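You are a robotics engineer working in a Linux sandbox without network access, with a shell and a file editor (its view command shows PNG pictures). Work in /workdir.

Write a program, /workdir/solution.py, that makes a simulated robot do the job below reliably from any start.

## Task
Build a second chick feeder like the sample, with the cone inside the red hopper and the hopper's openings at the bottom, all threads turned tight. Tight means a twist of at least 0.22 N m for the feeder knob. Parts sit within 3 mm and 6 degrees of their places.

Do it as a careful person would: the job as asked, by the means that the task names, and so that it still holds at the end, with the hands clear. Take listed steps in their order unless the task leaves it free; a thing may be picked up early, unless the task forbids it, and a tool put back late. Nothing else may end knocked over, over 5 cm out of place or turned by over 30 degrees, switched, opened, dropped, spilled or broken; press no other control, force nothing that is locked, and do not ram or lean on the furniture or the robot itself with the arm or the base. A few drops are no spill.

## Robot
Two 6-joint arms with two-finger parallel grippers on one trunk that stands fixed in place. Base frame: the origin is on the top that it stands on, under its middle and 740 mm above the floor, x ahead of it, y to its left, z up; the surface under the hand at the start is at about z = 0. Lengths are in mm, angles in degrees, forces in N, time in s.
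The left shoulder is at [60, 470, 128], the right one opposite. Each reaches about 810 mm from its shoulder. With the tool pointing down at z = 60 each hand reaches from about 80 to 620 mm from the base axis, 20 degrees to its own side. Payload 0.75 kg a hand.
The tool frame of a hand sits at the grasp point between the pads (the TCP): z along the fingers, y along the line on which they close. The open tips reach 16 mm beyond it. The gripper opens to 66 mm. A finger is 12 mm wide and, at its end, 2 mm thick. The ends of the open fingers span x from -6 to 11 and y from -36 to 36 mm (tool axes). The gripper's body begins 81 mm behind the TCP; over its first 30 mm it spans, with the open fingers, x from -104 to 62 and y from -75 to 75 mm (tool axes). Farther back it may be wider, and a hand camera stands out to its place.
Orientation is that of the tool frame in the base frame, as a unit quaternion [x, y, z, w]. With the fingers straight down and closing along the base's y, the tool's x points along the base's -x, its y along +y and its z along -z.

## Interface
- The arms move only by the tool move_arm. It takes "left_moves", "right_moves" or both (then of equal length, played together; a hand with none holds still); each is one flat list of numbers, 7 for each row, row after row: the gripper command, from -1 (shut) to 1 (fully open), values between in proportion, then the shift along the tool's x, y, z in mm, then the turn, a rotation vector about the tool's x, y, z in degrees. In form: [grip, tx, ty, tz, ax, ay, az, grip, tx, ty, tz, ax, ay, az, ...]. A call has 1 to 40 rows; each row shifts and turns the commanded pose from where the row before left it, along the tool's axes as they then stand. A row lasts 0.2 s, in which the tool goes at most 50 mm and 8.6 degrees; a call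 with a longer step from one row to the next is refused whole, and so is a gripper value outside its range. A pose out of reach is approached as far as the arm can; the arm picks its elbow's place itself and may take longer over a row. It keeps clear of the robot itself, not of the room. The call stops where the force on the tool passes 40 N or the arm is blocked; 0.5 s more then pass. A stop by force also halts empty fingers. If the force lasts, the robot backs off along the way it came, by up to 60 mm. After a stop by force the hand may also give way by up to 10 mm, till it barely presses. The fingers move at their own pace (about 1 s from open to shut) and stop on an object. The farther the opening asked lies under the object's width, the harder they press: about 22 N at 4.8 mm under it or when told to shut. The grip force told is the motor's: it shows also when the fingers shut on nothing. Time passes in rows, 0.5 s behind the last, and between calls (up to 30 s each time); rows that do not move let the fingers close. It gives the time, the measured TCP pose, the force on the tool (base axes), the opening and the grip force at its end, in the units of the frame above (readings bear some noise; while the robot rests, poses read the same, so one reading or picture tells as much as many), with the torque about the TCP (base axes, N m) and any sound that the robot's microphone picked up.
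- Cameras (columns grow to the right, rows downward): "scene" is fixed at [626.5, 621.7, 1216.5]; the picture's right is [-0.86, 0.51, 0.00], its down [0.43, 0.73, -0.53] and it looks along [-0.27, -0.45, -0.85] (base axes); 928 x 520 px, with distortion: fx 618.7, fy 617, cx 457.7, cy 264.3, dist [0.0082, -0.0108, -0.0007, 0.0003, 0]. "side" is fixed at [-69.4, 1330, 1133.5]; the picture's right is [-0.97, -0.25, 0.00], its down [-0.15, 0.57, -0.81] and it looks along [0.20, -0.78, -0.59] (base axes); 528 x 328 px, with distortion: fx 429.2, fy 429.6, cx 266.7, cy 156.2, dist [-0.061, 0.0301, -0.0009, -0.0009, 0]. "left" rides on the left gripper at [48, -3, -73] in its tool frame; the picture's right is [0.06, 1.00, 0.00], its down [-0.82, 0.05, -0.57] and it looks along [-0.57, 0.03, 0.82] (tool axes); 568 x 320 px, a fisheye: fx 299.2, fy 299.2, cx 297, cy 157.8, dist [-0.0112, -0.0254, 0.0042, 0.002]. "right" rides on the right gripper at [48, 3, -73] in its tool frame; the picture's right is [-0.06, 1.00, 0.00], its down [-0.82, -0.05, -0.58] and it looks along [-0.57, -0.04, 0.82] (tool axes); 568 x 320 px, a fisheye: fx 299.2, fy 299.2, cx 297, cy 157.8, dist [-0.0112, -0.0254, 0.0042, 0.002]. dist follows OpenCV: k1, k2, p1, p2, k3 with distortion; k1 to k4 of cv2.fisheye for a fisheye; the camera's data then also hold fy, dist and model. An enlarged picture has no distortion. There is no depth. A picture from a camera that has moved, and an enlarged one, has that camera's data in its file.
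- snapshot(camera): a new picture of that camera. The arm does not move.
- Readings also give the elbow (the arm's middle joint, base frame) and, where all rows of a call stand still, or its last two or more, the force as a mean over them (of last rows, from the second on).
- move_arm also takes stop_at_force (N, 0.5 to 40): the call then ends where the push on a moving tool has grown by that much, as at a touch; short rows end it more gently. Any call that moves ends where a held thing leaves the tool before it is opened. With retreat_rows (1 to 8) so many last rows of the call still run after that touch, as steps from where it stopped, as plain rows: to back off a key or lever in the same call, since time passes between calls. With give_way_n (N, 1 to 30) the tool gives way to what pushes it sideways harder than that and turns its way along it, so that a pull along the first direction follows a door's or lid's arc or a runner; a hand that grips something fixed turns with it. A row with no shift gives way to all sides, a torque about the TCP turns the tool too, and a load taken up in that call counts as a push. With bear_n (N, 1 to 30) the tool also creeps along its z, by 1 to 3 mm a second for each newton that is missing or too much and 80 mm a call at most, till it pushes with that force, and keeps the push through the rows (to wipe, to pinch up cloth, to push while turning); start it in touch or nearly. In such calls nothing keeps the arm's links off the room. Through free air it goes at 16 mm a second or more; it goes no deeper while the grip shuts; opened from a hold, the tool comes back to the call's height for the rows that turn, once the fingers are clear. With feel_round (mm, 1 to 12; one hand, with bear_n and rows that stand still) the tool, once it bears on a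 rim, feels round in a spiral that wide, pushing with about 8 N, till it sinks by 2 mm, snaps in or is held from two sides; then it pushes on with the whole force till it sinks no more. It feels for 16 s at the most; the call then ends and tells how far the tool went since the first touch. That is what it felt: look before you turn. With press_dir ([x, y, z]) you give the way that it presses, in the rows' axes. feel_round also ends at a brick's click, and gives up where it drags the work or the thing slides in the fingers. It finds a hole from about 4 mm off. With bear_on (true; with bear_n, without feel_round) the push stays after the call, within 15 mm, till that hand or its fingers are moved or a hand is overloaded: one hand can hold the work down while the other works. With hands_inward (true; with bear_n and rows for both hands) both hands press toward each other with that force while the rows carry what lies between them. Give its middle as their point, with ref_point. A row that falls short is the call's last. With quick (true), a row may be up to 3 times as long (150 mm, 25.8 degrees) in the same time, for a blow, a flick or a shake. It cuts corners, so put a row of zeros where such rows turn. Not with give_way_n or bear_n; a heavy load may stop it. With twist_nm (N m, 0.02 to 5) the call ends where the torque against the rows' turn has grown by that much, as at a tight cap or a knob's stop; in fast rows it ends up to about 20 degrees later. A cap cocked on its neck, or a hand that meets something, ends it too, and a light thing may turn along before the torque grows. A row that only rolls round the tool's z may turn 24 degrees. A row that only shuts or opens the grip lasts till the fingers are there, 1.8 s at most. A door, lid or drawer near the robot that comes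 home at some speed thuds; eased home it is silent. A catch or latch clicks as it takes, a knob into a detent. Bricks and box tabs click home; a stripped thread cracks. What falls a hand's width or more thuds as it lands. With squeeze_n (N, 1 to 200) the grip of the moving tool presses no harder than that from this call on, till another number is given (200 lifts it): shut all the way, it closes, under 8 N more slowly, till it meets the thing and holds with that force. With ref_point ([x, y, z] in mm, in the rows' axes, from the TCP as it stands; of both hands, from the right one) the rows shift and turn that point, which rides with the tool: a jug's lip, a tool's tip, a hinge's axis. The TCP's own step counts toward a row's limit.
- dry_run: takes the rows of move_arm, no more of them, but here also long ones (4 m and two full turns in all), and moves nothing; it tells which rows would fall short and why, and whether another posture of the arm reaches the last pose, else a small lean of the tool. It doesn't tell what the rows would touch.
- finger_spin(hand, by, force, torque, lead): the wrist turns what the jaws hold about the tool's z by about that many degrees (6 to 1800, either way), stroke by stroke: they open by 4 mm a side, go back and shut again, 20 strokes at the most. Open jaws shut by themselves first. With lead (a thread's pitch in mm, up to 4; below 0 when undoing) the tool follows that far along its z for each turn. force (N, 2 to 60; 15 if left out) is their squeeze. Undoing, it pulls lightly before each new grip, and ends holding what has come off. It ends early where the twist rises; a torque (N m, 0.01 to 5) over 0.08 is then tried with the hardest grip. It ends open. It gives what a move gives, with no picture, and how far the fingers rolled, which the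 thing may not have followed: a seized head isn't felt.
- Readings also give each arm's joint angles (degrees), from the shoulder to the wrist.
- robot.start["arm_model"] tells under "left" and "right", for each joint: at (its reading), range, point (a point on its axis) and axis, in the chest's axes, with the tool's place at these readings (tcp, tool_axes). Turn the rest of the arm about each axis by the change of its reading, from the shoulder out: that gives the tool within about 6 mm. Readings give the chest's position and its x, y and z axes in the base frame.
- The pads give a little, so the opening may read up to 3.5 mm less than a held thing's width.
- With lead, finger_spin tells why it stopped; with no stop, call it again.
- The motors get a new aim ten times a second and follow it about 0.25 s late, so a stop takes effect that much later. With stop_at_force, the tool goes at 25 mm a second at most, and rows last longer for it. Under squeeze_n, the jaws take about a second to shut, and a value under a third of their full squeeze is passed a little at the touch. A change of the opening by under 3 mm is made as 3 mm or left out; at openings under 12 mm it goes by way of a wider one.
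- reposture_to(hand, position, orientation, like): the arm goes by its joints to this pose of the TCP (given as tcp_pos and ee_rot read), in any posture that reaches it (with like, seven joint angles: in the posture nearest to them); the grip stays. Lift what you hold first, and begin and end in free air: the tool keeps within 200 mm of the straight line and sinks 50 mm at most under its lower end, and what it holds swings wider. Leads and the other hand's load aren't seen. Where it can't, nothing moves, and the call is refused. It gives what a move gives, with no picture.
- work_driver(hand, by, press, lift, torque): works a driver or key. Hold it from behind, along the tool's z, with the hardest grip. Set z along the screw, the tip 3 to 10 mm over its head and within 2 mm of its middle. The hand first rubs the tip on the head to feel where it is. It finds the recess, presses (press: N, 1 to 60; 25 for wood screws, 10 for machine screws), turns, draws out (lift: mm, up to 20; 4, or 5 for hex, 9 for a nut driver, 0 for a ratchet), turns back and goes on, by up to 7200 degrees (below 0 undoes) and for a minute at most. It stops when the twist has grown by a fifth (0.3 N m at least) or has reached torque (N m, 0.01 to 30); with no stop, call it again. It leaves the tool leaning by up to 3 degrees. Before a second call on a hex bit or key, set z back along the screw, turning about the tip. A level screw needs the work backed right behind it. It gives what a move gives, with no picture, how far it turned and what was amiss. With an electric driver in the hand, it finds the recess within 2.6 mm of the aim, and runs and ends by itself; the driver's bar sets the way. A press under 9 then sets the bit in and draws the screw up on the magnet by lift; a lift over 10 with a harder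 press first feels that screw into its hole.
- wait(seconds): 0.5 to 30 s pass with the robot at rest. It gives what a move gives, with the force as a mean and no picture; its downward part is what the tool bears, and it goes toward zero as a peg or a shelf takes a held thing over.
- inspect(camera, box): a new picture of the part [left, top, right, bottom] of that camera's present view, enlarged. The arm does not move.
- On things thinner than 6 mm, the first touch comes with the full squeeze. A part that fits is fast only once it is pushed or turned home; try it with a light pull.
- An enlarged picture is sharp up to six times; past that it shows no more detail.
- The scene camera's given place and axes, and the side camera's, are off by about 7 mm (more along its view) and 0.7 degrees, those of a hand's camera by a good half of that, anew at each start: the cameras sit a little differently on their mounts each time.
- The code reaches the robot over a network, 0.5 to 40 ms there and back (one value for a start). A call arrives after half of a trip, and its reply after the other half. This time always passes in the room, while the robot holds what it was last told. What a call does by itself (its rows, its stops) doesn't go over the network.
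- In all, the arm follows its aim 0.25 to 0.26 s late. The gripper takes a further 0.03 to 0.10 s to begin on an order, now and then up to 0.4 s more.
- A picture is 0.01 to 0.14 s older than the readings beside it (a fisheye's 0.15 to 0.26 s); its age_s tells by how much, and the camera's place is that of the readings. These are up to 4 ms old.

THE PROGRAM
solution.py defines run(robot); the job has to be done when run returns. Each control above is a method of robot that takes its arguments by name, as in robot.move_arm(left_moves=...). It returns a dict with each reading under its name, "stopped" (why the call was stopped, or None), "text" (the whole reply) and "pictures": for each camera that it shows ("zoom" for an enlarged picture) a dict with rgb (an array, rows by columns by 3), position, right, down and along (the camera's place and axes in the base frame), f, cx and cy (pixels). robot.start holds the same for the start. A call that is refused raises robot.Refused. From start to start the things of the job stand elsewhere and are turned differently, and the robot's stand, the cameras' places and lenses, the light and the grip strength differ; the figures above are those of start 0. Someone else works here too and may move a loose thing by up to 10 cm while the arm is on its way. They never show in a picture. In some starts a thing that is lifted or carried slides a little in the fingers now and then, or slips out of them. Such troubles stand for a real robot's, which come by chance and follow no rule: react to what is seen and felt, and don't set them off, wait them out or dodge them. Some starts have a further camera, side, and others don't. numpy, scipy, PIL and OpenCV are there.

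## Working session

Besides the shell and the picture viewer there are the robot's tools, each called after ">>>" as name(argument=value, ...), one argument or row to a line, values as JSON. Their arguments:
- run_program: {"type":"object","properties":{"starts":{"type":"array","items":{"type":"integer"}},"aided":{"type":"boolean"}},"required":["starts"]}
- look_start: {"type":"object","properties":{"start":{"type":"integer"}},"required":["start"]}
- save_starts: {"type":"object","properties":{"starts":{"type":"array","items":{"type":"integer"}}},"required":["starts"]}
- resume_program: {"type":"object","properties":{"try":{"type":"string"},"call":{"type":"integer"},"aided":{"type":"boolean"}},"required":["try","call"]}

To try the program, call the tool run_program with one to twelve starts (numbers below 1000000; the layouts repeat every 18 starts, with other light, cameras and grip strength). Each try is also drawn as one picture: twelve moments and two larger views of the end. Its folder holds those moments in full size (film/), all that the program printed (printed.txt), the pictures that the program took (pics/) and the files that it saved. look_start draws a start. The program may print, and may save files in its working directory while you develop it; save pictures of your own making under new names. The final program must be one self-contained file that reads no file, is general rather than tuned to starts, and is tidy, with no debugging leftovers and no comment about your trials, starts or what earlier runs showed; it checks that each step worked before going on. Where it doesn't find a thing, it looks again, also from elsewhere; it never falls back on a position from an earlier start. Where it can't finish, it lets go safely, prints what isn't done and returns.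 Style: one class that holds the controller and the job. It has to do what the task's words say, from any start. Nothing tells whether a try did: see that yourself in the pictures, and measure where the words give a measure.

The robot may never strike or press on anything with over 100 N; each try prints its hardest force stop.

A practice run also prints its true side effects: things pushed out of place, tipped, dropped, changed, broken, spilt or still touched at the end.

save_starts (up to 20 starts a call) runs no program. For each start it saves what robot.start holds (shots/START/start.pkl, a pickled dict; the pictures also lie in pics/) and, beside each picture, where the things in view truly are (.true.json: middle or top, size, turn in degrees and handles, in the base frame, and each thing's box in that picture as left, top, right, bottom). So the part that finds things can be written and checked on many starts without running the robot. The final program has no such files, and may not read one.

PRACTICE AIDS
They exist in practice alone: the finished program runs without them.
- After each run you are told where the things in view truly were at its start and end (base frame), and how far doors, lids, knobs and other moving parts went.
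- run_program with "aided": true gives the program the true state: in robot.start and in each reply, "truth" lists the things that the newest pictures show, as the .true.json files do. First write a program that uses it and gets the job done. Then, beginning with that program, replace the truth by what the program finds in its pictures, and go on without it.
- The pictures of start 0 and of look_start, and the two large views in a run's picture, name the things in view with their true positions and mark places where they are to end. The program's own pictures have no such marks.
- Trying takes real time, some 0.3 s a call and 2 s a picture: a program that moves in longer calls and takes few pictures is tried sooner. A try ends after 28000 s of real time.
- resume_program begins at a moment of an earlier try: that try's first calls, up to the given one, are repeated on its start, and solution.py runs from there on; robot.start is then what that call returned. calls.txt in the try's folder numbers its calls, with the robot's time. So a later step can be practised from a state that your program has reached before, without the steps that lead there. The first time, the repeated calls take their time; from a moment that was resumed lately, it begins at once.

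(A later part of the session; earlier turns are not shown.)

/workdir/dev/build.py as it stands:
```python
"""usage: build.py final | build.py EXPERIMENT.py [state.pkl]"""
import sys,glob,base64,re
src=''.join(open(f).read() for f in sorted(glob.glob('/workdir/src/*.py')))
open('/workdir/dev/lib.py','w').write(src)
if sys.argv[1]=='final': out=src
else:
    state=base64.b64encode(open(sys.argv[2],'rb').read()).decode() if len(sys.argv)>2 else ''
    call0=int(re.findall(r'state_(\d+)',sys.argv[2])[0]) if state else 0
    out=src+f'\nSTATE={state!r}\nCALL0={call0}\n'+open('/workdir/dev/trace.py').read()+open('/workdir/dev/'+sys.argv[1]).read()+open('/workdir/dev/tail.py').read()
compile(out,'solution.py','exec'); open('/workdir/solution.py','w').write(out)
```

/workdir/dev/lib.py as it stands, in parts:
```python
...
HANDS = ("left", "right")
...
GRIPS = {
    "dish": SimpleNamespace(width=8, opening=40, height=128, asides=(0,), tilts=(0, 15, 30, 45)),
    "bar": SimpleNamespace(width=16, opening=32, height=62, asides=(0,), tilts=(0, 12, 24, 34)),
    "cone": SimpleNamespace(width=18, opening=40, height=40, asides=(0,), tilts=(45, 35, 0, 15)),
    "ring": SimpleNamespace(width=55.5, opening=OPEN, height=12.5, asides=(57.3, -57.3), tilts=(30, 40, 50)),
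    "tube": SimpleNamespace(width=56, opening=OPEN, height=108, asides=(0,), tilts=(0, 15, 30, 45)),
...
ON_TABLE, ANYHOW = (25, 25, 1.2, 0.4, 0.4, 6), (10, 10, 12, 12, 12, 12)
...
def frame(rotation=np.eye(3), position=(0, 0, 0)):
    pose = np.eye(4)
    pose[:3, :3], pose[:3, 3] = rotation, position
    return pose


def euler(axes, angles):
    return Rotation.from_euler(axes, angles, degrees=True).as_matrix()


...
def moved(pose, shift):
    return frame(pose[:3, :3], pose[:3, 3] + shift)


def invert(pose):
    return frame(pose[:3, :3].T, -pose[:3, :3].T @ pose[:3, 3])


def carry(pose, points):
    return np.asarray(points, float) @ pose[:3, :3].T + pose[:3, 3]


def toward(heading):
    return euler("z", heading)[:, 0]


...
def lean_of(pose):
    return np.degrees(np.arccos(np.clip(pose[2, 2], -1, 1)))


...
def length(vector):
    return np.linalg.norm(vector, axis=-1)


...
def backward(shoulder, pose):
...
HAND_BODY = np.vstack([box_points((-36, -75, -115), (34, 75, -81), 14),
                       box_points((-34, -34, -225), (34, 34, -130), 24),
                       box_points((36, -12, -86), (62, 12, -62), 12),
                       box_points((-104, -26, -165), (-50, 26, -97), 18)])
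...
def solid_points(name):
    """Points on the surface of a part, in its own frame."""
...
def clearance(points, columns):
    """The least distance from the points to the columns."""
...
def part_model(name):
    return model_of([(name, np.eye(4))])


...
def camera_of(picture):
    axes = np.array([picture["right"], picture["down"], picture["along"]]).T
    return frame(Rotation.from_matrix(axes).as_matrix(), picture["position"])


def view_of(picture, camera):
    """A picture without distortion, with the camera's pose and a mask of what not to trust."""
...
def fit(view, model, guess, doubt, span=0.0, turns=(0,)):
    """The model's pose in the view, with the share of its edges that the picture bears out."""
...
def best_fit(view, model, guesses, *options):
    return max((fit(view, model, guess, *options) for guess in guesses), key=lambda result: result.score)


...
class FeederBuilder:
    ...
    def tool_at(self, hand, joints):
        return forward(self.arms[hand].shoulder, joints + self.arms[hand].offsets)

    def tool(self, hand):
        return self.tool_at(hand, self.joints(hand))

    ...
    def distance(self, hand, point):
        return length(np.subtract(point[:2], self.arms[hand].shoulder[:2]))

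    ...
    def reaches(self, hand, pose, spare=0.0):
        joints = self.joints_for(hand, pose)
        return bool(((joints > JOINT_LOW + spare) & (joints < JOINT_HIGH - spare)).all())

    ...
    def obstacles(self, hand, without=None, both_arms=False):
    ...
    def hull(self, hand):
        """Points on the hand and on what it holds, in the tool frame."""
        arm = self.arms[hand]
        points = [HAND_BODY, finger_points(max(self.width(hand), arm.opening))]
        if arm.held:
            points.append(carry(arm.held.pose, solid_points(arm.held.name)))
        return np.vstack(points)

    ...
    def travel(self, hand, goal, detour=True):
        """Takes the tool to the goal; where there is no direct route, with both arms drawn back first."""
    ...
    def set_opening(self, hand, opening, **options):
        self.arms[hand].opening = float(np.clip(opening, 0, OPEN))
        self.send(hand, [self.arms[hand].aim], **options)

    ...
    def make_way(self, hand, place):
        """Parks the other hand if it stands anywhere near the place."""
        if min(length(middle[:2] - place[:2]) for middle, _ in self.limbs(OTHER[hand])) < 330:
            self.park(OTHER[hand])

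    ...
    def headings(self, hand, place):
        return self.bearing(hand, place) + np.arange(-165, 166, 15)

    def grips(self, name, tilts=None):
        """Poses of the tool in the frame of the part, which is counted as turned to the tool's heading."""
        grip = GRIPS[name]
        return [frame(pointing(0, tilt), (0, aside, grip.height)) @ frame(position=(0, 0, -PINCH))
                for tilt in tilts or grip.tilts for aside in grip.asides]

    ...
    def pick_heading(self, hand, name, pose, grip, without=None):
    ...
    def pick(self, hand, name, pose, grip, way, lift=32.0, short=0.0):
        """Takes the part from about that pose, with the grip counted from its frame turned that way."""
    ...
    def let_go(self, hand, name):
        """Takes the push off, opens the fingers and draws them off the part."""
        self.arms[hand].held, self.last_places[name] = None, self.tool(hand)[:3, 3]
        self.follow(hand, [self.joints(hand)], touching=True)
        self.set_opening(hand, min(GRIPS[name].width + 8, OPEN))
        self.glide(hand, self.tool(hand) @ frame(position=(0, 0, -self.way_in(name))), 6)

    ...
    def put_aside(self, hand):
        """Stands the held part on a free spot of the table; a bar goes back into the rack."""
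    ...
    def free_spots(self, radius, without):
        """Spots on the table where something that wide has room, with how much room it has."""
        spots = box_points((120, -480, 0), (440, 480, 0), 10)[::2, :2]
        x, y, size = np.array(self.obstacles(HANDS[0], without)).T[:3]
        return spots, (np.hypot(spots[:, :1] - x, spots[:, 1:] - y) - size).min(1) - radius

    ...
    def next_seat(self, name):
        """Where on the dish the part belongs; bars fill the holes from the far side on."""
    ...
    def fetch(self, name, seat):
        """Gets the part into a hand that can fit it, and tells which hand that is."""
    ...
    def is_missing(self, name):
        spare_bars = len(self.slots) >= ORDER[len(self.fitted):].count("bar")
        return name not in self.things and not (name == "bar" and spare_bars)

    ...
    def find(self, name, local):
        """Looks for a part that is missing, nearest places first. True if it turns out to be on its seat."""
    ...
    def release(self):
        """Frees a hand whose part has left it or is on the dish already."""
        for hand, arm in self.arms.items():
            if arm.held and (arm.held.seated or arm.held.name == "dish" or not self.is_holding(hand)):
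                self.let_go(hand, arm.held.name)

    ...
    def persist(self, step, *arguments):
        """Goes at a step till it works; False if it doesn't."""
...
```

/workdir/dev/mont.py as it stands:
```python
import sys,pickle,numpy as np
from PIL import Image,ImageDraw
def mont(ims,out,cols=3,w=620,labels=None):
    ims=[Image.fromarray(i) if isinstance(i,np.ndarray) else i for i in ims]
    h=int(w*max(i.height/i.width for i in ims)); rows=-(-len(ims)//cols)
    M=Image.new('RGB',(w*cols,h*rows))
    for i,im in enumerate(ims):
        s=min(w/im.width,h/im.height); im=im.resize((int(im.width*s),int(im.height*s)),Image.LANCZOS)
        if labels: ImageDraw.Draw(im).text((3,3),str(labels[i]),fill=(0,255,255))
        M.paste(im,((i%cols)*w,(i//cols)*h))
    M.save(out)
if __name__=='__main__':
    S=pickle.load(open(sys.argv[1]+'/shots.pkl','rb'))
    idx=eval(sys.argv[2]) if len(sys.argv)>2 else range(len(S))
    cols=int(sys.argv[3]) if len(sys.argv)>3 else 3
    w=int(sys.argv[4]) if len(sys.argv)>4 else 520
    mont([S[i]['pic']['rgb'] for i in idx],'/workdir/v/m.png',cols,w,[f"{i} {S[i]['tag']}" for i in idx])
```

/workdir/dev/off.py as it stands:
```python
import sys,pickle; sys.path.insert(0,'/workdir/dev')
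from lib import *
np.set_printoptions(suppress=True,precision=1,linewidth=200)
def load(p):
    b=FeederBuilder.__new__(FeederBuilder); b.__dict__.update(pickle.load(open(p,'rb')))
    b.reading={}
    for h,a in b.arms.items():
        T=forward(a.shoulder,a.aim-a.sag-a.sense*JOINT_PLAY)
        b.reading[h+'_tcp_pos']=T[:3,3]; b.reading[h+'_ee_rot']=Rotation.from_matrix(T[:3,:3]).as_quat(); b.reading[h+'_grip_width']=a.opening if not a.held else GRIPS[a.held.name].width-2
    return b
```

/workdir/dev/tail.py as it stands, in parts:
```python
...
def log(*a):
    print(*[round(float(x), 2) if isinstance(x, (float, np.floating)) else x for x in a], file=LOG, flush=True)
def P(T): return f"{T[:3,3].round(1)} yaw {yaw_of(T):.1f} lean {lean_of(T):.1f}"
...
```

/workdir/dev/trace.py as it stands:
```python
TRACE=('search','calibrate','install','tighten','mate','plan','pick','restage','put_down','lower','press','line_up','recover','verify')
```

```bash
cd /workdir && cat > dev/x11.py <<'E'
TRACE=('search','calibrate','plan','pick','pick_fallen','lay_handy','put_aside','restage','put_down','advance','find','look_at_seat','find_fallen')
for n in ('examine',): pass
TRUE={'cone':'spreader cone','tube':'hopper tube','lid':'hopper lid','knob':'feeder knob','ring':'guard ring'}
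def truth(b,name):
    b.robot.snapshot(camera='scene')
    t=[t for t in b.robot.truth if t['name']==TRUE[name]]
    return (t[0]['centre'],'tilt',t[0]['tilt']) if t else None
def drop(b,name,lean,rng):
    pose=b.things[name]
    for tilt in (45,35,20):
        grip=b.grips(name,(tilt,))[0]
        hand,take=max(((h,b.pick_heading(h,name,pose,grip)) for h in HANDS),key=lambda e:e[1].merit)
        if take.room>3: break
    else: return False
    b.pick(hand,name,pose,grip,toward(take.heading))
    held=b.arms[hand].held; spots,room=b.free_spots(50,None); mid=part_model(name).middle
    cost=[abs(b.distance(hand,s)-430)/3+max(0,45-g)*2+rng.uniform(0,25) for s,g in zip(spots,room)]
    for i in np.argsort(cost)[:200:5]:
        for yaw in rng.permutation(b.headings(hand,spots[i])):
            part=frame(euler('ZY',[yaw,lean]))@frame(position=-mid); low=carry(part,solid_points(name))[:,2].min()
            goal=moved(part,(*spots[i],35-low))@invert(held.pose)
            if b.reaches(hand,goal,4) and carry(goal,HAND_BODY)[:,2].min()>15 and clearance(carry(goal,b.hull(hand)),b.obstacles(hand))>20:
                b.make_way(hand,goal[:3,3]); b.travel(hand,goal); log('   DROP',name,P(b.tool(hand)@held.pose))
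                b.set_opening(hand,min(GRIPS[name].width+12,66)); b.robot.wait(seconds=2); b.release(); b.let_go(hand,name) if b.arms[hand].held else None
                return True
    b.put_aside(hand); return False
def recover(b,name):
    b.release(); local=b.next_seat(name)
    hand=next((h for h in HANDS if b.arms[h].held),None)
    if hand is None:
        if b.is_missing(name): b.find(name,local)
        hand=b.fetch(name,b.things['dish']@local)
    b.put_aside(hand)
def experiment(b):
    t=FeederBuilder.tour
    def tour(self,near=None):
        for n,h in enumerate(t(self,near)):
            if near is not None and n>=8: raise RuntimeError('lost')
            yield h
    FeederBuilder.tour=tour
    rng=np.random.default_rng(int(b.robot.start['left_tcp_pos'][0]*10))
    b.persist(b.survey); b.persist(b.place_dish)
    for name,lean in (('knob',rng.uniform(60,110)),('lid',rng.uniform(100,112)),('tube',rng.uniform(35,80)),('cone',rng.uniform(60,110)),('knob',rng.uniform(95,112))):
        if name not in b.things or lean_of(b.things[name])>5: continue
        log('=== TEST',name,lean)
        try:
            if not drop(b,name,lean,rng): log('no drop'); continue
        except Setback as e: log('drop failed',e); b.release(); continue
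        t0=truth(b,name); log('TRUTH',t0)
        try: ok=b.persist(recover,b,name)
        except RuntimeError: ok='lost'
        t1=truth(b,name); log('RESULT',ok,t1); print(name,t0,'->',ok,t1)
        if ok is not True:
            for h in HANDS: b.persist(b.withdraw,h)
E
python3 dev/build.py x11.py
```

```text
(no output)
```

>>> run_program(
  starts=[54,55,56,57],
  aided=true,
)

```text
start 54: the program ran to its end; ended at 795 s after 448 calls; force stops 0; side effects: newfeeder knob is still touched; picture: runs/038_start54/film.png
truly, at the start (base frame, mm): feeder dish middle [454.0, -128.0, 83.0], turned 85.0 degrees; guard bar middle [313.0, 325.0, 51.0], turned -90.0 degrees; guard bar middle [313.0, 275.0, 51.0], turned -90.0 degrees; guard bar middle [313.0, 225.0, 51.0], turned -90.0 degrees; guard bar middle [313.0, 175.0, 51.0], turned -90.0 degrees; guard bar middle [257.0, 300.0, 51.0], turned -90.0 degrees; guard bar middle [257.0, 250.0, 51.0], turned -90.0 degrees; guard bar middle [257.0, 200.0, 51.0], turned -90.0 degrees; spreader cone middle [406.0, 189.0, 24.0], turned -44.0 degrees; guard ring middle [194.0, -271.0, 6.0], turned 143.0 degrees; hopper tube middle [482.0, 387.0, 63.0], turned -151.0 degrees; hopper lid middle [227.0, -59.0, 12.0], turned -122.0 degrees; feeder knob middle [360.0, -393.0, 16.0], turned -58.0 degrees; sample feeder middle [620.0, 140.0, 91.0], turned -80.0 degrees; sample sign middle [610.0, -90.0, 30.0], turned -94.0 degrees
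truly, at the end (base frame, mm): feeder dish middle [310.0, 37.0, 83.0], turned 108.0 degrees; guard bar middle [313.0, 325.0, 51.0], turned -90.0 degrees; guard bar middle [313.0, 275.0, 51.0], turned -90.0 degrees; guard bar middle [313.0, 225.0, 51.0], turned -90.0 degrees; guard bar middle [313.0, 175.0, 51.0], turned -90.0 degrees; guard bar middle [257.0, 300.0, 51.0], turned -90.0 degrees; guard bar middle [257.0, 250.0, 51.0], turned -90.0 degrees; guard bar middle [257.0, 200.0, 51.0], turned -90.0 degrees; spreader cone middle [439.0, 224.0, 16.0], turned -135.0 degrees; guard ring middle [194.0, -271.0, 6.0], turned 143.0 degrees; hopper tube middle [401.0, 449.0, 63.0], turned -91.0 degrees; hopper lid middle [137.0, -5.0, 12.0], turned -132.0 degrees; feeder knob middle [124.0, 251.0, 33.0], turned -92.0 degrees
knob ([296.0, -243.0, 16.0], 'tilt', 0) -> True ([137.0, 262.0, 16.0], 'tilt', 0)
Setback: the lid isn't where it was.
Setback: the lid isn't where it was.
Setback: the lid isn't where it was.
lid ([436.0, -282.0, 63.0], 'tilt', 107) -> True ([137.0, -5.0, 12.0], 'tilt', 180)
tube ([394.0, 452.0, 28.0], 'tilt', 90) -> True ([401.0, 449.0, 63.0], 'tilt', 0)
Setback: there is no place to put the cone.
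Setback: there is no place to put the cone.
Setback: there is no place to put the cone.
Setback: there is no place to put the cone.
cone ([465.0, 335.0, 16.0], 'tilt', 109) -> False ([438.0, 251.0, 47.0], 'tilt', 108)
Setback: there is no place to put the cone.
Setback: there is no place to put the cone.
Setback: there is no place to put the cone.
Setback: there is no place to put the cone.

start 55: the program ran to its end; ended at 674 s after 378 calls; force stops 0; side effects: none; picture: runs/038_start55/film.png
truly, at the start (base frame, mm): feeder dish middle [247.0, 113.0, 83.0], turned -127.0 degrees; guard bar middle [313.0, 425.0, 51.0], turned -90.0 degrees; guard bar middle [313.0, 375.0, 51.0], turned -90.0 degrees; guard bar middle [313.0, 325.0, 51.0], turned -90.0 degrees; guard bar middle [313.0, 275.0, 51.0], turned -90.0 degrees; guard bar middle [257.0, 400.0, 51.0], turned -90.0 degrees; guard bar middle [257.0, 350.0, 51.0], turned -90.0 degrees; guard bar middle [257.0, 300.0, 51.0], turned -90.0 degrees; spreader cone middle [430.0, 322.0, 24.0], turned -44.0 degrees; guard ring middle [209.0, -243.0, 6.0], turned 146.0 degrees; hopper tube middle [376.0, 411.0, 63.0], turned 65.0 degrees; hopper lid middle [560.0, -150.0, 12.0], turned -58.0 degrees; feeder knob middle [325.0, -52.0, 16.0], turned -149.0 degrees; sample feeder middle [620.0, 240.0, 91.0], turned -80.0 degrees
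truly, at the end (base frame, mm): feeder dish middle [247.0, 113.0, 83.0], turned -127.0 degrees; guard bar middle [313.0, 425.0, 51.0], turned -90.0 degrees; guard bar middle [313.0, 375.0, 51.0], turned -90.0 degrees; guard bar middle [313.0, 325.0, 51.0], turned -90.0 degrees; guard bar middle [313.0, 275.0, 51.0], turned -90.0 degrees; guard bar middle [257.0, 400.0, 51.0], turned -90.0 degrees; guard bar middle [257.0, 350.0, 51.0], turned -90.0 degrees; guard bar middle [257.0, 300.0, 51.0], turned -90.0 degrees; spreader cone middle [350.0, 148.0, 16.0], turned 0.0 degrees; guard ring middle [209.0, -243.0, 6.0], turned 146.0 degrees; hopper tube middle [439.0, 479.0, 63.0], turned -42.0 degrees; hopper lid middle [131.0, -6.0, 12.0], turned 50.0 degrees; feeder knob middle [54.0, 324.0, 17.0], turned -75.0 degrees
knob ([436.0, -100.0, 17.0], 'tilt', 125) -> True ([148.0, 310.0, 16.0], 'tilt', 180)
tube ([382.0, 173.0, 28.0], 'tilt', 90) -> True ([439.0, 479.0, 63.0], 'tilt', 0)
Setback: the fingers didn't get round the cone.
Setback: the fingers didn't get round the cone.
Setback: the fingers didn't get round the cone.
Setback: the fingers didn't get round the cone.
cone ([350.0, 148.0, 16.0], 'tilt', 108) -> False ([350.0, 148.0, 16.0], 'tilt', 108)

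start 56: the program ran to its end; ended at 747 s after 419 calls; force stops 0; side effects: none; picture: runs/038_start56/film.png
truly, at the start (base frame, mm): feeder dish middle [315.0, 35.0, 83.0], turned -158.0 degrees; guard bar middle [313.0, 325.0, 51.0], turned -90.0 degrees; guard bar middle [313.0, 275.0, 51.0], turned -90.0 degrees; guard bar middle [313.0, 225.0, 51.0], turned -90.0 degrees; guard bar middle [313.0, 175.0, 51.0], turned -90.0 degrees; guard bar middle [257.0, 300.0, 51.0], turned -90.0 degrees; guard bar middle [257.0, 250.0, 51.0], turned -90.0 degrees; guard bar middle [257.0, 200.0, 51.0], turned -90.0 degrees; spreader cone middle [437.0, 209.0, 24.0], turned -30.0 degrees; guard ring middle [340.0, -353.0, 6.0], turned -91.0 degrees; hopper tube middle [136.0, 163.0, 63.0], turned -101.0 degrees; hopper lid middle [299.0, -159.0, 12.0], turned 77.0 degrees; feeder knob middle [439.0, -139.0, 16.0], turned 159.0 degrees; sample feeder middle [620.0, 140.0, 91.0], turned -80.0 degrees; sample sign middle [610.0, -90.0, 30.0], turned -94.0 degrees
truly, at the end (base frame, mm): feeder dish middle [315.0, 35.0, 83.0], turned -158.0 degrees; guard bar middle [313.0, 325.0, 51.0], turned -90.0 degrees; guard bar middle [313.0, 275.0, 51.0], turned -90.0 degrees; guard bar middle [313.0, 225.0, 51.0], turned -90.0 degrees; guard bar middle [313.0, 175.0, 51.0], turned -90.0 degrees; guard bar middle [257.0, 300.0, 51.0], turned -90.0 degrees; guard bar middle [257.0, 250.0, 51.0], turned -90.0 degrees; guard bar middle [257.0, 200.0, 51.0], turned -90.0 degrees; spreader cone middle [544.0, 210.0, 16.0], turned -46.0 degrees; guard ring middle [340.0, -353.0, 6.0], turned -91.0 degrees; hopper tube middle [116.0, 239.0, 63.0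], turned 83.0 degrees; hopper lid middle [308.0, 476.0, 12.0], turned 110.0 degrees; feeder knob middle [437.0, 245.0, 16.0], turned -45.0 degrees; sample feeder middle [620.0, 140.0, 91.0], turned -80.0 degrees; sample sign middle [610.0, -90.0, 30.0], turned -94.0 degrees
knob ([116.0, -137.0, 16.0], 'tilt', 90) -> True ([440.0, 463.0, 16.0], 'tilt', 180)
Setback: the lid isn't where it was.
lid ([472.0, 372.0, 12.0], 'tilt', 180) -> True ([308.0, 476.0, 12.0], 'tilt', 180)
tube ([204.0, -11.0, 28.0], 'tilt', 90) -> True ([116.0, 239.0, 63.0], 'tilt', 0)
Setback: no hand can get at the fallen cone.
Setback: no hand can get at the fallen cone.
Setback: no hand can get at the fallen cone.
Setback: no hand can get at the fallen cone.
cone ([544.0, 210.0, 16.0], 'tilt', 108) -> False ([544.0, 210.0, 16.0], 'tilt', 108)
knob ([360.0, 216.0, 16.0], 'tilt', 180) -> True ([437.0, 245.0, 16.0], 'tilt', 180)

start 57: the program ran to its end; ended at 924 s after 515 calls; force stops 0; side effects: none; picture: runs/038_start57/film.png
truly, at the start (base frame, mm): feeder dish middle [277.0, -94.0, 83.0], turned 60.0 degrees; guard bar middle [263.0, 275.0, 51.0], turned -90.0 degrees; guard bar middle [263.0, 225.0, 51.0], turned -90.0 degrees; guard bar middle [263.0, 175.0, 51.0], turned -90.0 degrees; guard bar middle [263.0, 125.0, 51.0], turned -90.0 degrees; guard bar middle [207.0, 250.0, 51.0], turned -90.0 degrees; guard bar middle [207.0, 200.0, 51.0], turned -90.0 degrees; guard bar middle [207.0, 150.0, 51.0], turned -90.0 degrees; spreader cone middle [422.0, 143.0, 24.0], turned 139.0 degrees; guard ring middle [245.0, -361.0, 6.0], turned 97.0 degrees; hopper tube middle [103.0, 304.0, 63.0], turned -121.0 degrees; hopper lid middle [441.0, -265.0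, 12.0], turned 61.0 degrees; feeder knob middle [455.0, -153.0, 16.0], turned -115.0 degrees; sample feeder middle [570.0, 90.0, 91.0], turned -80.0 degrees; sample sign middle [560.0, -140.0, 30.0], turned -94.0 degrees
truly, at the end (base frame, mm): 
knob ([409.0, -203.0, 16.0], 'tilt', 85) -> True ([115.0, -223.0, 16.0], 'tilt', 0)
lid ([356.0, -165.0, 60.0], 'tilt', 106) -> True ([432.0, -275.0, 12.0], 'tilt', 180)
tube ([103.0, 304.0, 63.0], 'tilt', 0) -> True ([103.0, 304.0, 63.0], 'tilt', 0)
cone ([422.0, 143.0, 24.0], 'tilt', 0) -> True ([422.0, 143.0, 24.0], 'tilt', 0)
```

```bash
cd /workdir && for r in 54 55 56 57; do echo == $r; sed -n '/=== TEST/,$p' runs/038_start$r/log.txt | grep -E "TEST|TRUTH|RESULT|DROP|fit[0-9]+ (knob|lid|tube)|notches|find_fallen [0-9]|RAISED find|pick_fallen|lay_handy|put_down" | cut -c1-110 | awk '/TEST cone/{c=1} /TEST knob/{c=0} !c' | grep -v " 0\.[0-5][0-9] n" | head -48; done
```

```text
== 54
=== TEST knob 68.81
   fit40 knob 0.84 n236 [ 362.  -393.1   -1.4] yaw 99.5 lean 0.6 d [ 1.7 -4.8 -0.9]
   fit41 knob 0.88 n239 [ 363.  -393.9   -1.7] yaw 96.6 lean 0.6 d [ 1.  -0.8 -0.3]
   DROP knob [ 349.  -148.3   41.7] yaw -105.9 lean 68.2
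TRUTH ([296.0, -243.0, 16.0], 'tilt', 0)
   fit43 knob 0.98 n283 [ 298.8 -244.    -2.2] yaw 2.9 lean 0.1 d [0.3 0.8 0.1]
   -> find_fallen 0.98 [ 298.8 -244.    -2.2] yaw 2.9 lean 0.1
   fit44 knob 0.99 n250 [ 298.5 -244.2   -3.4] yaw 9.0 lean 0.4 d [-0.2 -0.1 -1.1]
   fit45 knob 0.93 n253 [ 299.  -243.8   -2.4] yaw 9.1 lean 0.3 d [0.5 0.4 1. ]
[148 t278] put_down right [149.  15.   0.]
   fit46 knob 0.90 n239 [ 0.1  0.1 25.4] yaw -180.0 lean 180.0 d [-0.5 -0.  -0.1]
   fit47 knob 0.98 n242 [150.3  14.8  -1.4] yaw 74.9 lean 0.2 d [ 1.2 -0.1 -1.4]
   fit48 knob 0.98 n251 [150.   14.7  -1.2] yaw 74.9 lean 0.2 d [-0.3 -0.1  0.2]
[177 t331] put_down left [139. 262.   0.]
   fit49 knob 0.94 n227 [-0.1 -0.1 25.3] yaw -179.6 lean 179.5 d [-0.9 -0.7  0.1]
RESULT True ([137.0, 262.0, 16.0], 'tilt', 0)
=== TEST lid 108.36
   fit50 lid 0.95 n233 [230.4 -59.7   0.5] yaw 96.8 lean 0.1 d [-0.2  1.1  1.6]
   fit51 lid 0.89 n235 [230.6 -59.3   0.3] yaw 97.6 lean 0.1 d [ 0.2  0.4 -0.2]
   DROP lid [ 448.  -288.1   65.7] yaw -32.8 lean 107.3
TRUTH ([436.0, -282.0, 63.0], 'tilt', 107)
   fit53 lid 1.00 n269 [ 399.5 -253.2   -2.1] yaw -0.3 lean 0.1 d [ 0.8  1.4 -1.8]
   -> find_fallen 1.0 [ 399.5 -253.2   -2.1] yaw -0.3 lean 0.1
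   fit55 lid 0.99 n253 [ 399.5 -253.2   -1.8] yaw -134.3 lean 0.1 d [-1.3 -0.3 -1.8]
   fit56 lid 0.81 n231 [ 399.9 -253.2   -1.2] yaw -134.6 lean 0.2 d [ 0.4 -0.   0.7]
   fit57 lid 0.84 n232 [ 400.  -253.2   -0.9] yaw -134.2 lean 0.4 d [0.1 0.1 0.2]
   fit59 lid 0.99 n273 [ 400.  -253.5   -1.5] yaw 4.7 lean 0.1 d [ 1.1  0.  -1. ]
   -> find_fallen 0.99 [ 400.  -253.5   -1.5] yaw 4.7 lean 0.1
   fit60 lid 1.00 n263 [ 399.9 -253.5   -1.3] yaw -148.2 lean 0.1 d [-0.9 -0.5 -1.3]
   fit61 lid 0.80 n232 [ 400.  -253.2   -1. ] yaw -149.1 lean 0.2 d [0.1 0.3 0.3]
   fit62 lid 0.84 n233 [ 399.7 -253.2   -0.7] yaw -146.6 lean 0.3 d [-0.3 -0.   0.3]
   fit64 lid 1.00 n272 [ 399.8 -253.3   -2. ] yaw 0.1 lean 0.2 d [ 0.9  1.3 -1.7]
   -> find_fallen 1.0 [ 399.8 -253.3   -2. ] yaw 0.1 lean 0.2
   fit65 lid 0.99 n262 [ 399.7 -253.3   -1.6] yaw -145.8 lean 0.1 d [-1.1 -0.4 -1.6]
   fit66 lid 0.82 n233 [ 400.  -253.2   -1. ] yaw -145.9 lean 0.2 d [0.3 0.2 0.6]
   fit67 lid 0.82 n237 [ 399.9 -253.3   -0.7] yaw -148.0 lean 0.3 d [-0.1 -0.2  0.3]
   fit69 lid 1.00 n272 [ 399.3 -253.4   -1.5] yaw -0.9 lean 0.2 d [ 0.4  1.  -0.4]
   -> find_fallen 1.0 [ 399.3 -253.4   -1.5] yaw -0.9 lean 0.2
   fit70 lid 1.00 n263 [ 399.3 -253.5   -1.5] yaw -147.5 lean 0.2 d [-1.4 -0.5 -1.5]
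   fit71 lid 0.80 n231 [ 400.1 -253.6   -0.9] yaw -147.6 lean 0.2 d [ 0.8 -0.1  0.6]
   fit72 lid 0.85 n232 [ 400.3 -253.    -0.9] yaw -147.6 lean 0.4 d [0.3 0.5 0. ]
[263 t492] put_down right [139.  -5.   0.]
   fit73 lid 0.68 n197 [ 4.6 -0.2 20.3] yaw 180.0 lean 149.6 d [-0.6 -1.6  0.2]
RESULT True ([137.0, -5.0, 12.0], 'tilt', 180)
=== TEST tube 75.94
   fit74 tube 0.92 n201 [484.2 387.6  -0.3] yaw -178.4 lean 0.3 d [-2.2  1.6  1.6]
   fit75 tube 0.91 n200 [484.1 387.8   0. ] yaw -176.9 lean 0.2 d [-0.2  0.3  0.3]
   DROP tube [502.6 362.7  73.9] yaw -144.9 lean 78.2
== 55
=== TEST knob 86.14
   fit29 knob 0.77 n247 [327.6 -52.7  -1.5] yaw 117.1 lean 0.5 d [ 2.8 -4.1 -1.2]
   fit30 knob 0.91 n245 [326.7 -53.1  -0.3] yaw 126.3 lean 0.8 d [-0.8 -0.3  1.2]
   DROP knob [ 426.2 -255.8   49.4] yaw 88.2 lean 85.2
TRUTH ([436.0, -100.0, 17.0], 'tilt', 125)
   fit33 knob 0.67 n135 [608.  -15.   22.4] yaw 111.5 lean 103.2 d [7.1 4.8 3.8]
   fit39 knob 0.78 n136 [ 435.6 -110.5    8.8] yaw 105.0 lean 55.7 d [ 0.5 -8.3  0.5]
   -> find_fallen 0.78 [ 435.6 -110.5    8.8] yaw 105.0 lean 55.7
[96 t192] pick_fallen knob [248. 115. 151.]
   fit41 knob 0.88 n279 [ 436.5 -111.9    9.6] yaw 110.2 lean 56.0 d [ 0.7 -1.3  0.7]
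   fit42 knob 0.92 n274 [ 436.4 -111.7    9.3] yaw 105.7 lean 55.9 d [ 0.   0.2 -0.3]
[111 t218] put_down right [130.  -5.   0.]
   fit43 knob 0.90 n230 [13.4 -0.1 18.7] yaw 179.6 lean 126.2 d [-0.   0.1  0.7]
   fit44 knob 0.98 n252 [132.3  -1.3  -0.3] yaw 110.2 lean 0.3 d [ 2.5  3.6 -0.3]
   fit45 knob 0.95 n253 [131.9  -1.1  -0. ] yaw 110.2 lean 0.4 d [-0.4  0.1  0.3]
[139 t269] put_down left [149. 312.   0.]
   fit46 knob 0.97 n233 [ 0.4  0.3 24.5] yaw 180.0 lean 179.5 d [-0.2 -0.5 -0.1]
RESULT True ([148.0, 310.0, 16.0], 'tilt', 180)
=== TEST lid 111.81
   fit47 lid 0.94 n232 [ 562.1 -152.5    0.3] yaw 133.8 lean 0.4 d [ 2.1 -4.6  0.4]
   fit48 lid 0.84 n234 [ 562.1 -152.6    0.7] yaw 134.5 lean 0.4 d [-0.1 -0.   0.4]
[165 t310] put_down right [130.  -5.   0.]
   fit49 lid 0.83 n194 [ 9.2 -0.3 18.9] yaw 179.7 lean 135.0 d [-0.8  0.1  0.5]
=== TEST tube 77.9
   fit50 tube 0.93 n191 [377.4 412.5   1.1] yaw -152.9 lean 0.2 d [0.9 0.3 0.7]
   fit51 tube 0.87 n191 [377.4 412.4   1.5] yaw -152.7 lean 0.1 d [-0.  -0.1  0.4]
   DROP tube [434.7 136.6  54.5] yaw 112.8 lean 77.0
TRUTH ([382.0, 173.0, 28.0], 'tilt', 90)
   fit53 tube 0.91 n210 [407.2 116.8  28.9] yaw -153.5 lean 90.0 d [0.8 0.5 0.6]
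   notches 0.0 [407.2 116.8  28.9] yaw -153.5 lean 90.0
   notches 0.0 [358.6 231.9  28.9] yaw 26.5 lean 90.0
   -> find_fallen 0.91 [407.2 116.8  28.9] yaw -153.5 lean 90.0
[204 t384] pick_fallen tube [248. 115.  10.]
[204 t384] lay_handy tube
   fit55 tube 1.00 n94 [406.9 118.   29.3] yaw -100.4 lean 90.5 d [-0.4  1.1 -0.2]
   fit56 tube 1.00 n92 [407.  117.8  29.8] yaw -95.7 lean 90.6 d [ 0.1 -0.1  0.3]
[221 t416] put_down left [483. 201.  28.]
   fit57 tube 1.00 n77 [107.7  -1.6   8.5] yaw -45.4 lean 90.0 d [-0.3  0.2  0.8]
   fit58 tube 0.93 n192 [486.4 190.1  28.8] yaw 0.6 lean 90.3 d [  3.9 -11.5   0.5]
   fit59 tube 0.99 n102 [486.4 190.4  28.6] yaw -3.3 lean 90.2 d [ 0.1  0.3 -0.1]
[248 t463] put_down left [440. 480.   0.]
   fit60 tube 1.00 n86 [95.3 -0.2 59.3] yaw 177.9 lean 117.6 d [-0.3  0.   0.2]
   fit61 tube 0.98 n210 [441.9 477.6   0.9] yaw -25.6 lean 0.4 d [ 1.9 -2.   0.9]
   fit62 tube 0.97 n214 [441.7 478.    0.7] yaw -25.4 lean 0.3 d [-0.1  0.3 -0.2]
[276 t509] put_down left [440. 480.   0.]
   fit63 tube 0.90 n205 [ -0.3   0.1 116.1] yaw 179.7 lean 180.0 d [-0.2  0.1  0.2]
RESULT True ([439.0, 479.0, 63.0], 'tilt', 0)
=== TEST knob 106.15
== 56
=== TEST knob 62.43
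   fit31 knob 0.81 n240 [ 443.6 -137.3   -0.8] yaw 125.3 lean 0.1 d [ 5.2 -2.6  0.4]
   fit32 knob 0.83 n241 [ 443.5 -138.    -0.2] yaw 122.2 lean 0.3 d [-0.2 -0.7  0.5]
   DROP knob [154.4 -60.6  45.2] yaw -160.2 lean 62.9
TRUTH ([116.0, -137.0, 16.0], 'tilt', 90)
   fit34 knob 0.83 n282 [ 128.4 -119.9   22.6] yaw 137.0 lean 90.1 d [-0.3  1.   7.5]
   -> find_fallen 0.83 [ 128.4 -119.9   22.6] yaw 137.0 lean 90.1
[90 t163] pick_fallen knob [320.  39. 151.]
   fit36 knob 0.87 n255 [ 126.5 -122.9   17.2] yaw 141.2 lean 90.4 d [-1.9 -3.  -5.5]
   fit37 knob 0.88 n262 [ 126.5 -122.3   16.2] yaw 142.3 lean 90.4 d [ 0.   0.6 -1. ]
[107 t197] put_down right [130.  -5.   0.]
   fit38 knob 0.91 n159 [13.3 -0.3 17. ] yaw -179.0 lean 124.2 d [-0.5 -0.6  0.1]
   fit39 knob 0.94 n248 [130.   -7.    0.8] yaw 111.5 lean 0.2 d [ 0.3 -2.1  0.8]
   fit40 knob 0.97 n252 [129.9  -6.9   1. ] yaw 111.4 lean 0.2 d [-0.1  0.1  0.3]
[135 t252] put_down left [440. 470.   0.]
   fit41 knob 0.95 n231 [-0.2  0.6 24.9] yaw -180.0 lean 179.5 d [ 0.4  0.6 -0.2]
RESULT True ([440.0, 463.0, 16.0], 'tilt', 180)
=== TEST lid 104.83
   fit42 lid 1.00 n223 [ 307.5 -156.1    1.5] yaw 106.7 lean 0.5 d [7.6 0.2 1.9]
   fit43 lid 0.91 n235 [ 307.6 -156.2    1.7] yaw 104.8 lean 0.5 d [ 0.1 -0.1  0.2]
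   DROP lid [431.8 338.6  70.8] yaw -130.8 lean 105.1
TRUTH ([472.0, 372.0, 12.0], 'tilt', 180)
   fit45 lid 1.00 n274 [473.6 377.1  -2.4] yaw 1.0 lean 0.3 d [ 1.1  0.6 -0.2]
   -> find_fallen 1.0 [473.6 377.1  -2.4] yaw 1.0 lean 0.3
   fit46 lid 1.00 n271 [473.6 377.1  -2.3] yaw 178.5 lean 0.2 d [ 1.   1.3 -2.3]
   fit49 lid 1.00 n271 [461.5 312.7  -2.4] yaw -0.7 lean 0.3 d [ 0.9  0.4 -0.2]
   -> find_fallen 1.0 [461.5 312.7  -2.4] yaw -0.7 lean 0.3
   fit50 lid 1.00 n248 [461.4 312.7  -2.3] yaw 131.3 lean 0.3 d [ 0.8 -0.2 -2.3]
   fit51 lid 0.99 n224 [463.5 312.7  -1.8] yaw 131.0 lean 0.4 d [ 2.1 -0.1  0.5]
   fit52 lid 0.99 n230 [463.6 312.3  -1.4] yaw 130.9 lean 0.4 d [ 0.1 -0.4  0.4]
[196 t361] put_down left [304. 480.   0.]
   fit53 lid 0.78 n218 [ 3.2  0.9 22. ] yaw 179.3 lean 165.3 d [-0.5  1.1  0.5]
RESULT True ([308.0, 476.0, 12.0], 'tilt', 180)
=== TEST tube 52.77
   fit54 tube 0.91 n197 [143.5 167.1   0.6] yaw 74.9 lean 0.1 d [ 4.4  1.5 -0.5]
   fit55 tube 0.94 n197 [143.7 166.9   0.8] yaw 74.9 lean 0.1 d [ 0.2 -0.2  0.2]
   DROP tube [151.  -93.3  61. ] yaw 91.2 lean 52.3
TRUTH ([204.0, -11.0, 28.0], 'tilt', 90)
   fit57 tube 0.66 n273 [209.6 -68.8  26.9] yaw -1.6 lean 90.2 d [-0.6  0.8  0.2]
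   fit61 tube 0.69 n96 [396.7 178.4  18.8] yaw -120.4 lean 89.8 d [-2.5 -2.6 -7.3]
   fit63 tube 0.82 n237 [210.7 -73.2  28.7] yaw -178.6 lean 90.0 d [0.2 1.3 1.5]
   notches 0.02 [210.7 -73.2  28.7] yaw -178.6 lean 90.0
   notches 0.0 [208.1  51.7  28.7] yaw 1.4 lean 90.0
   -> find_fallen 0.82 [210.7 -73.2  28.7] yaw -178.6 lean 90.0
[243 t444] pick_fallen tube [320.  39.  11.]
[243 t444] lay_handy tube
   fit65 tube 1.00 n93 [209.9 -69.1  28.2] yaw -155.3 lean 90.9 d [-0.5  4.1 -1.5]
   fit66 tube 1.00 n90 [210.4 -69.2  27.9] yaw -160.6 lean 90.7 d [ 0.3 -0.1 -0. ]
== 57
=== TEST knob 63.1
   fit46 knob 0.93 n246 [ 459.3 -149.2   -0.7] yaw 128.3 lean 0.5 d [ 3.4 -2.4  0.6]
   fit47 knob 0.84 n247 [ 459.9 -149.3   -1. ] yaw 124.5 lean 0.5 d [ 0.6 -0.  -0.3]
   DROP knob [ 335.5 -151.9   45.9] yaw 140.3 lean 63.4
TRUTH ([409.0, -203.0, 16.0], 'tilt', 85)
   fit49 knob 0.91 n239 [ 423.6 -214.1   18.6] yaw -172.1 lean 84.9 d [-5.8 -1.2  3.4]
   -> find_fallen 0.91 [ 423.6 -214.1   18.6] yaw -172.1 lean 84.9
[178 t346] pick_fallen knob [190. -22. 151.]
   fit51 knob 0.90 n272 [ 425.2 -213.5   15.9] yaw -164.6 lean 85.2 d [ 1.6  0.5 -2.8]
   fit52 knob 0.87 n286 [ 425.  -213.3   16.1] yaw -172.2 lean 85.1 d [-0.3  0.2  0.3]
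[193 t375] put_down right [ 120. -223.    0.]
   fit53 knob 0.86 n229 [11.2 -0.  20. ] yaw 179.9 lean 135.6 d [-0.4 -0.1 -0.2]
   fit54 knob 1.00 n251 [ 118.3 -220.5   -1.1] yaw 130.6 lean 0.3 d [-1.7  2.3 -1.1]
   fit55 knob 0.96 n257 [ 118.4 -220.3   -1.9] yaw 130.9 lean 0.4 d [ 0.1  0.2 -0.8]
[220 t420] put_down right [ 120. -223.    0.]
   fit56 knob 0.94 n238 [-0.1 -0.1 25.5] yaw -179.3 lean 179.7 d [-0.2 -0.4 -0.2]
RESULT True ([115.0, -223.0, 16.0], 'tilt', 0)
=== TEST lid 106.94
   fit57 lid 0.94 n233 [ 447.5 -262.5   -0.4] yaw 123.2 lean 0.3 d [ 2.5 -3.6  0. ]
   fit58 lid 0.84 n254 [ 448.  -261.7    0.5] yaw 123.5 lean 0.2 d [0.6 0.8 1. ]
   DROP lid [ 364.2 -173.3   63.3] yaw -81.1 lean 106.6
TRUTH ([356.0, -165.0, 60.0], 'tilt', 106)
   fit60 lid 1.00 n274 [ 332.7 -116.8   -1.8] yaw 0.0 lean 0.1 d [ 0.2  1.2 -0.4]
   -> find_fallen 1.0 [ 332.7 -116.8   -1.8] yaw 0.0 lean 0.1
   fit61 lid 1.00 n259 [ 332.7 -116.9   -1.8] yaw -111.0 lean 0.1 d [ 0.8  1.3 -1.8]
   fit62 lid 0.99 n217 [ 332.5 -116.8   -1.4] yaw -110.9 lean 0.0 d [-0.3  0.1  0.4]
   fit63 lid 0.99 n226 [ 332.7 -116.8   -1.3] yaw -110.9 lean 0.0 d [0.2 0.1 0.1]
[274 t510] put_down right [ 440. -272.    0.]
   fit64 lid 0.96 n217 [-0.7  0.1 22.1] yaw 179.9 lean 179.9 d [-0.   0.7 -0.4]
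RESULT True ([432.0, -275.0, 12.0], 'tilt', 180)
=== TEST tube 49.54
   fit65 tube 0.88 n197 [102.5 305.    0.1] yaw -89.0 lean 0.2 d [-2.9  2.7  1.4]
   fit66 tube 0.86 n201 [102.5 304.8   0.2] yaw -88.7 lean 0.2 d [ 0.  -0.2  0.2]
   DROP tube [385.5 293.9  50. ] yaw -29.2 lean 50.9
TRUTH ([103.0, 304.0, 63.0], 'tilt', 0)
   fit72 tube 0.90 n121 [516.  226.8  29.3] yaw 44.3 lean 90.7 d [-0.1  1.7  0.5]
   notches 0.0 [516.  226.8  29.3] yaw 44.3 lean 90.7
   notches 0.25 [408.8 291.   27.7] yaw -135.7 lean 89.3
   -> find_fallen 0.9 [408.8 291.   27.7] yaw -135.7 lean 89.3
[318 t586] pick_fallen tube [190. -22.  10.]
[318 t586] lay_handy tube
   fit74 tube 1.00 n93 [407.7 289.3  27.4] yaw -113.0 lean 90.3 d [-0.   0.2 -1.4]
   fit75 tube 1.00 n93 [407.4 289.4  27.4] yaw -114.1 lean 90.2 d [-0.3  0.1  0.1]
[335 t615] put_down left [502. 315.  28.]
   fit76 tube 1.00 n80 [107.1  -0.    9.2] yaw 19.2 lean 89.6 d [-0.6 -0.4  0.8]
   fit77 tube 0.93 n192 [504.  312.2  26.4] yaw -4.9 lean 90.2 d [ 2.  -1.8 -1.8]
   fit78 tube 1.00 n104 [504.  312.3  26.2] yaw -3.2 lean 90.2 d [-0.   0.  -0.3]
[363 t660] put_down left [120. 104.   0.]
```

```bash
cd /workdir/dev && python3 - <<'E'
from mont import mont; from PIL import Image
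L=[(54,43),(54,53),(54,56),(54,50),(56,45),(57,60),(55,39),(55,41),(55,44),(56,34),(56,36),(56,39),(57,49),(55,53),(56,63),(57,72),(55,58),(56,57)]
mont([Image.open(f'../runs/038_start{r}/fit{i:03d}.jpg') for r,i in L],'../v/m.png',6,320,[r for r,i in L])
E
```

```text
(no output)
```

View /workdir/v/m.png

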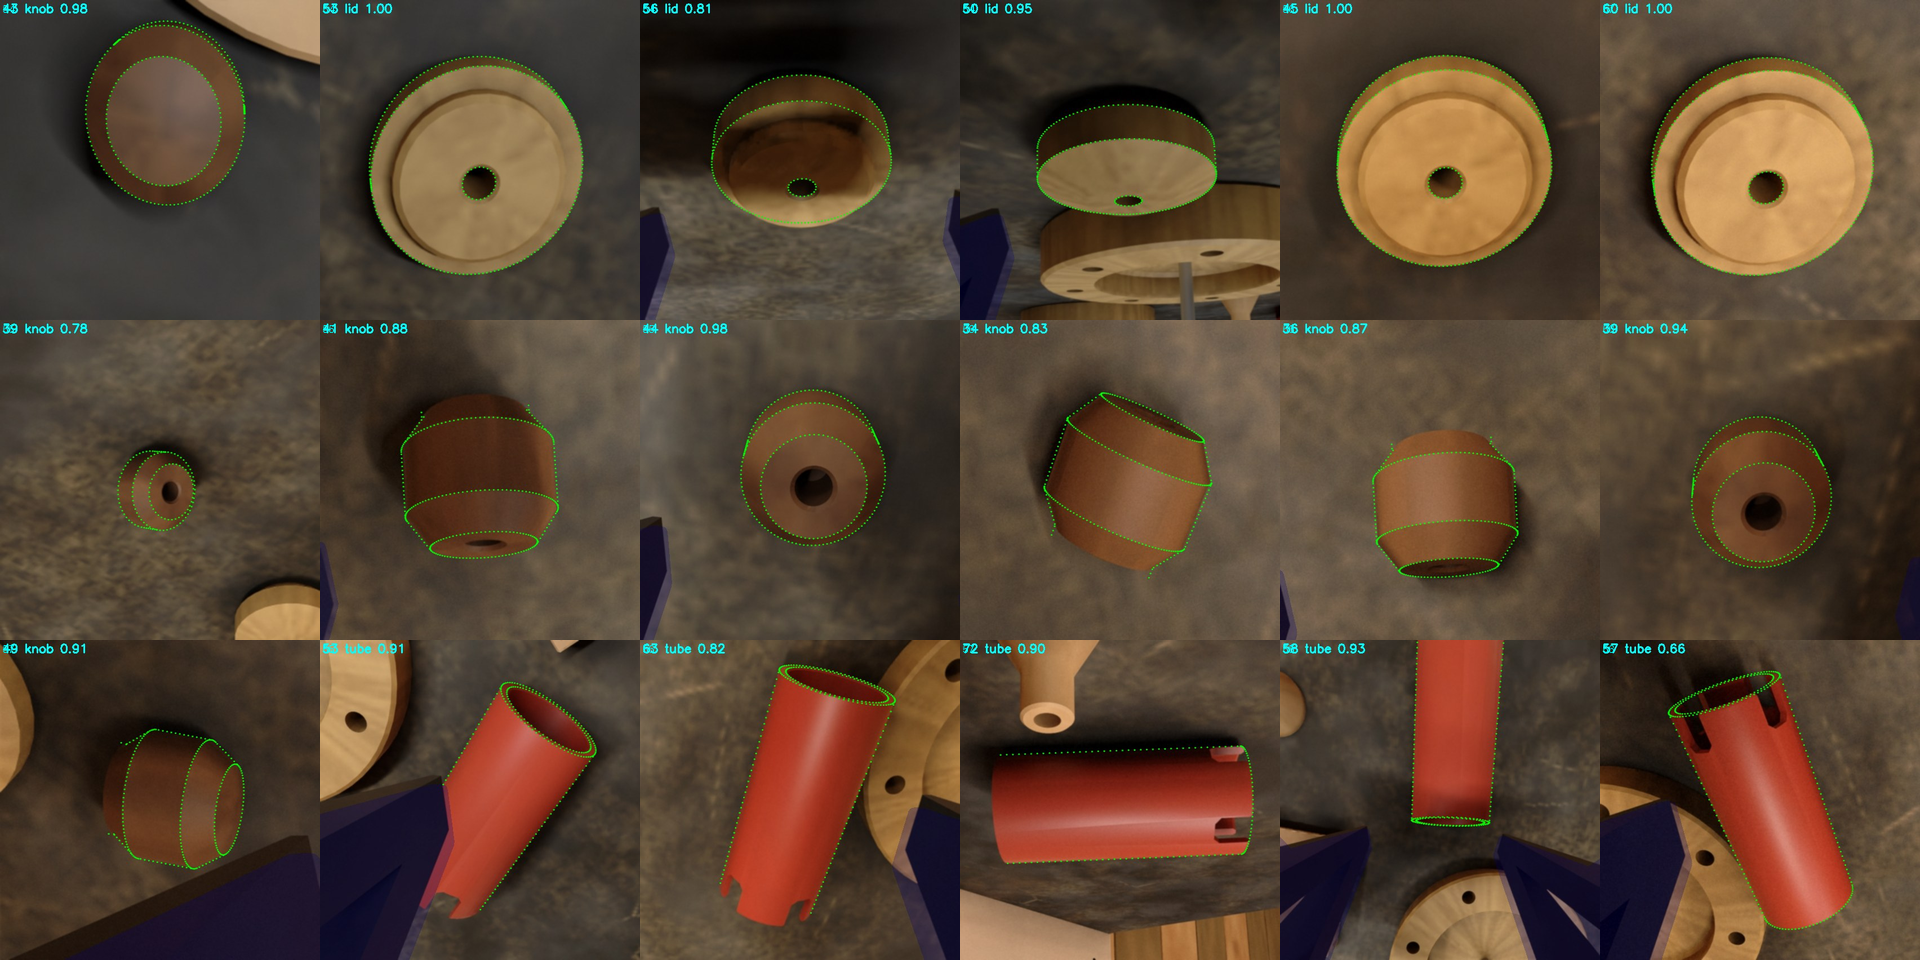

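```bash
cd /workdir/dev && cat > m1.py <<'E'
from off import *
import lib,glob,json,re
from PIL import Image
def entries(d):
    zooms=sorted(glob.glob(d+'/pics/*_zoom.png'),key=lambda f:int(f.split('/')[-1].split('_')[0]))
    fits=[re.match(r'\s+fit(\d+) (\S+) (\S+) n\d+ \[(.*?)\] yaw (\S+) lean (\S+)',l) for l in open(d+'/log.txt')]
    fits=[m for m in fits if m]; assert len(fits)==len(zooms),(len(fits),len(zooms))
    b=load(sorted(glob.glob(d+'/state_*.pkl'),key=lambda f:int(re.findall(r'state_(\d+)',f)[0]))[-1])
    return b,{int(m[1]):(m[2],float(m[3]),np.array(m[4].split(),float),float(m[5]),float(m[6]),z) for m,z in zip(fits,zooms)}
def refit(b,e):
    name,score,pos,yaw,lean,z=e
    pic=json.load(open(z[:-3]+'json')); pic['rgb']=np.array(Image.open(z).convert('RGB')); eye=camera_of(pic)
    hand=pic['camera'] if pic.get('camera') in HANDS else None
    best=None
    for h in ([hand] if hand else HANDS):
        a=b.arms[h]; j=backward(a.shoulder,eye@invert(a.given_mount)); view=view_of(pic,b.tool_at(h,j)@a.mount)
        G=[frame(euler('ZY',[y,lean]),pos) for y in (range(0,360,12) if 20<lean<160 else (0,))]
        f=best_fit(view,part_model(name),G,ANYHOW,6); f.view=view
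        if best is None or f.score>best.score: best=f
    return best
if __name__=='__main__':
    from multiprocessing import Pool
    cv2.setNumThreads(1)
    def job(r):
        b,E=entries(f'/workdir/runs/038_start{r}'); out=[]
        for k,e in E.items():
            if e[0] in ('knob','lid','tube') and e[1]>0.65 and length(e[2][:2])>115:
                f=refit(b,e); v=f.view; out.append((r,k,e[0],e[1],f.score,f.pose,dict(image=(np.clip(v.image,0,1)*255).astype(np.uint8),camera=v.camera,focal=v.focal,centre=v.centre)))
        return out
    with Pool(2) as p: R=sum(p.map(job,(54,55,56,57)),[])
    pickle.dump(R,open('marks.pkl','wb')); print(len(R),[(r[0],r[1],r[3],round(r[4],2)) for r in R if r[4]<r[3]-0.12])
E
time python3 m1.py
```

```text
121 [(54, 79, 0.95, np.float32(0.78)), (56, 24, 0.87, np.float32(0.64))]
real	1m5.483s
user	1m59.159s
sys	0m0.938s
```

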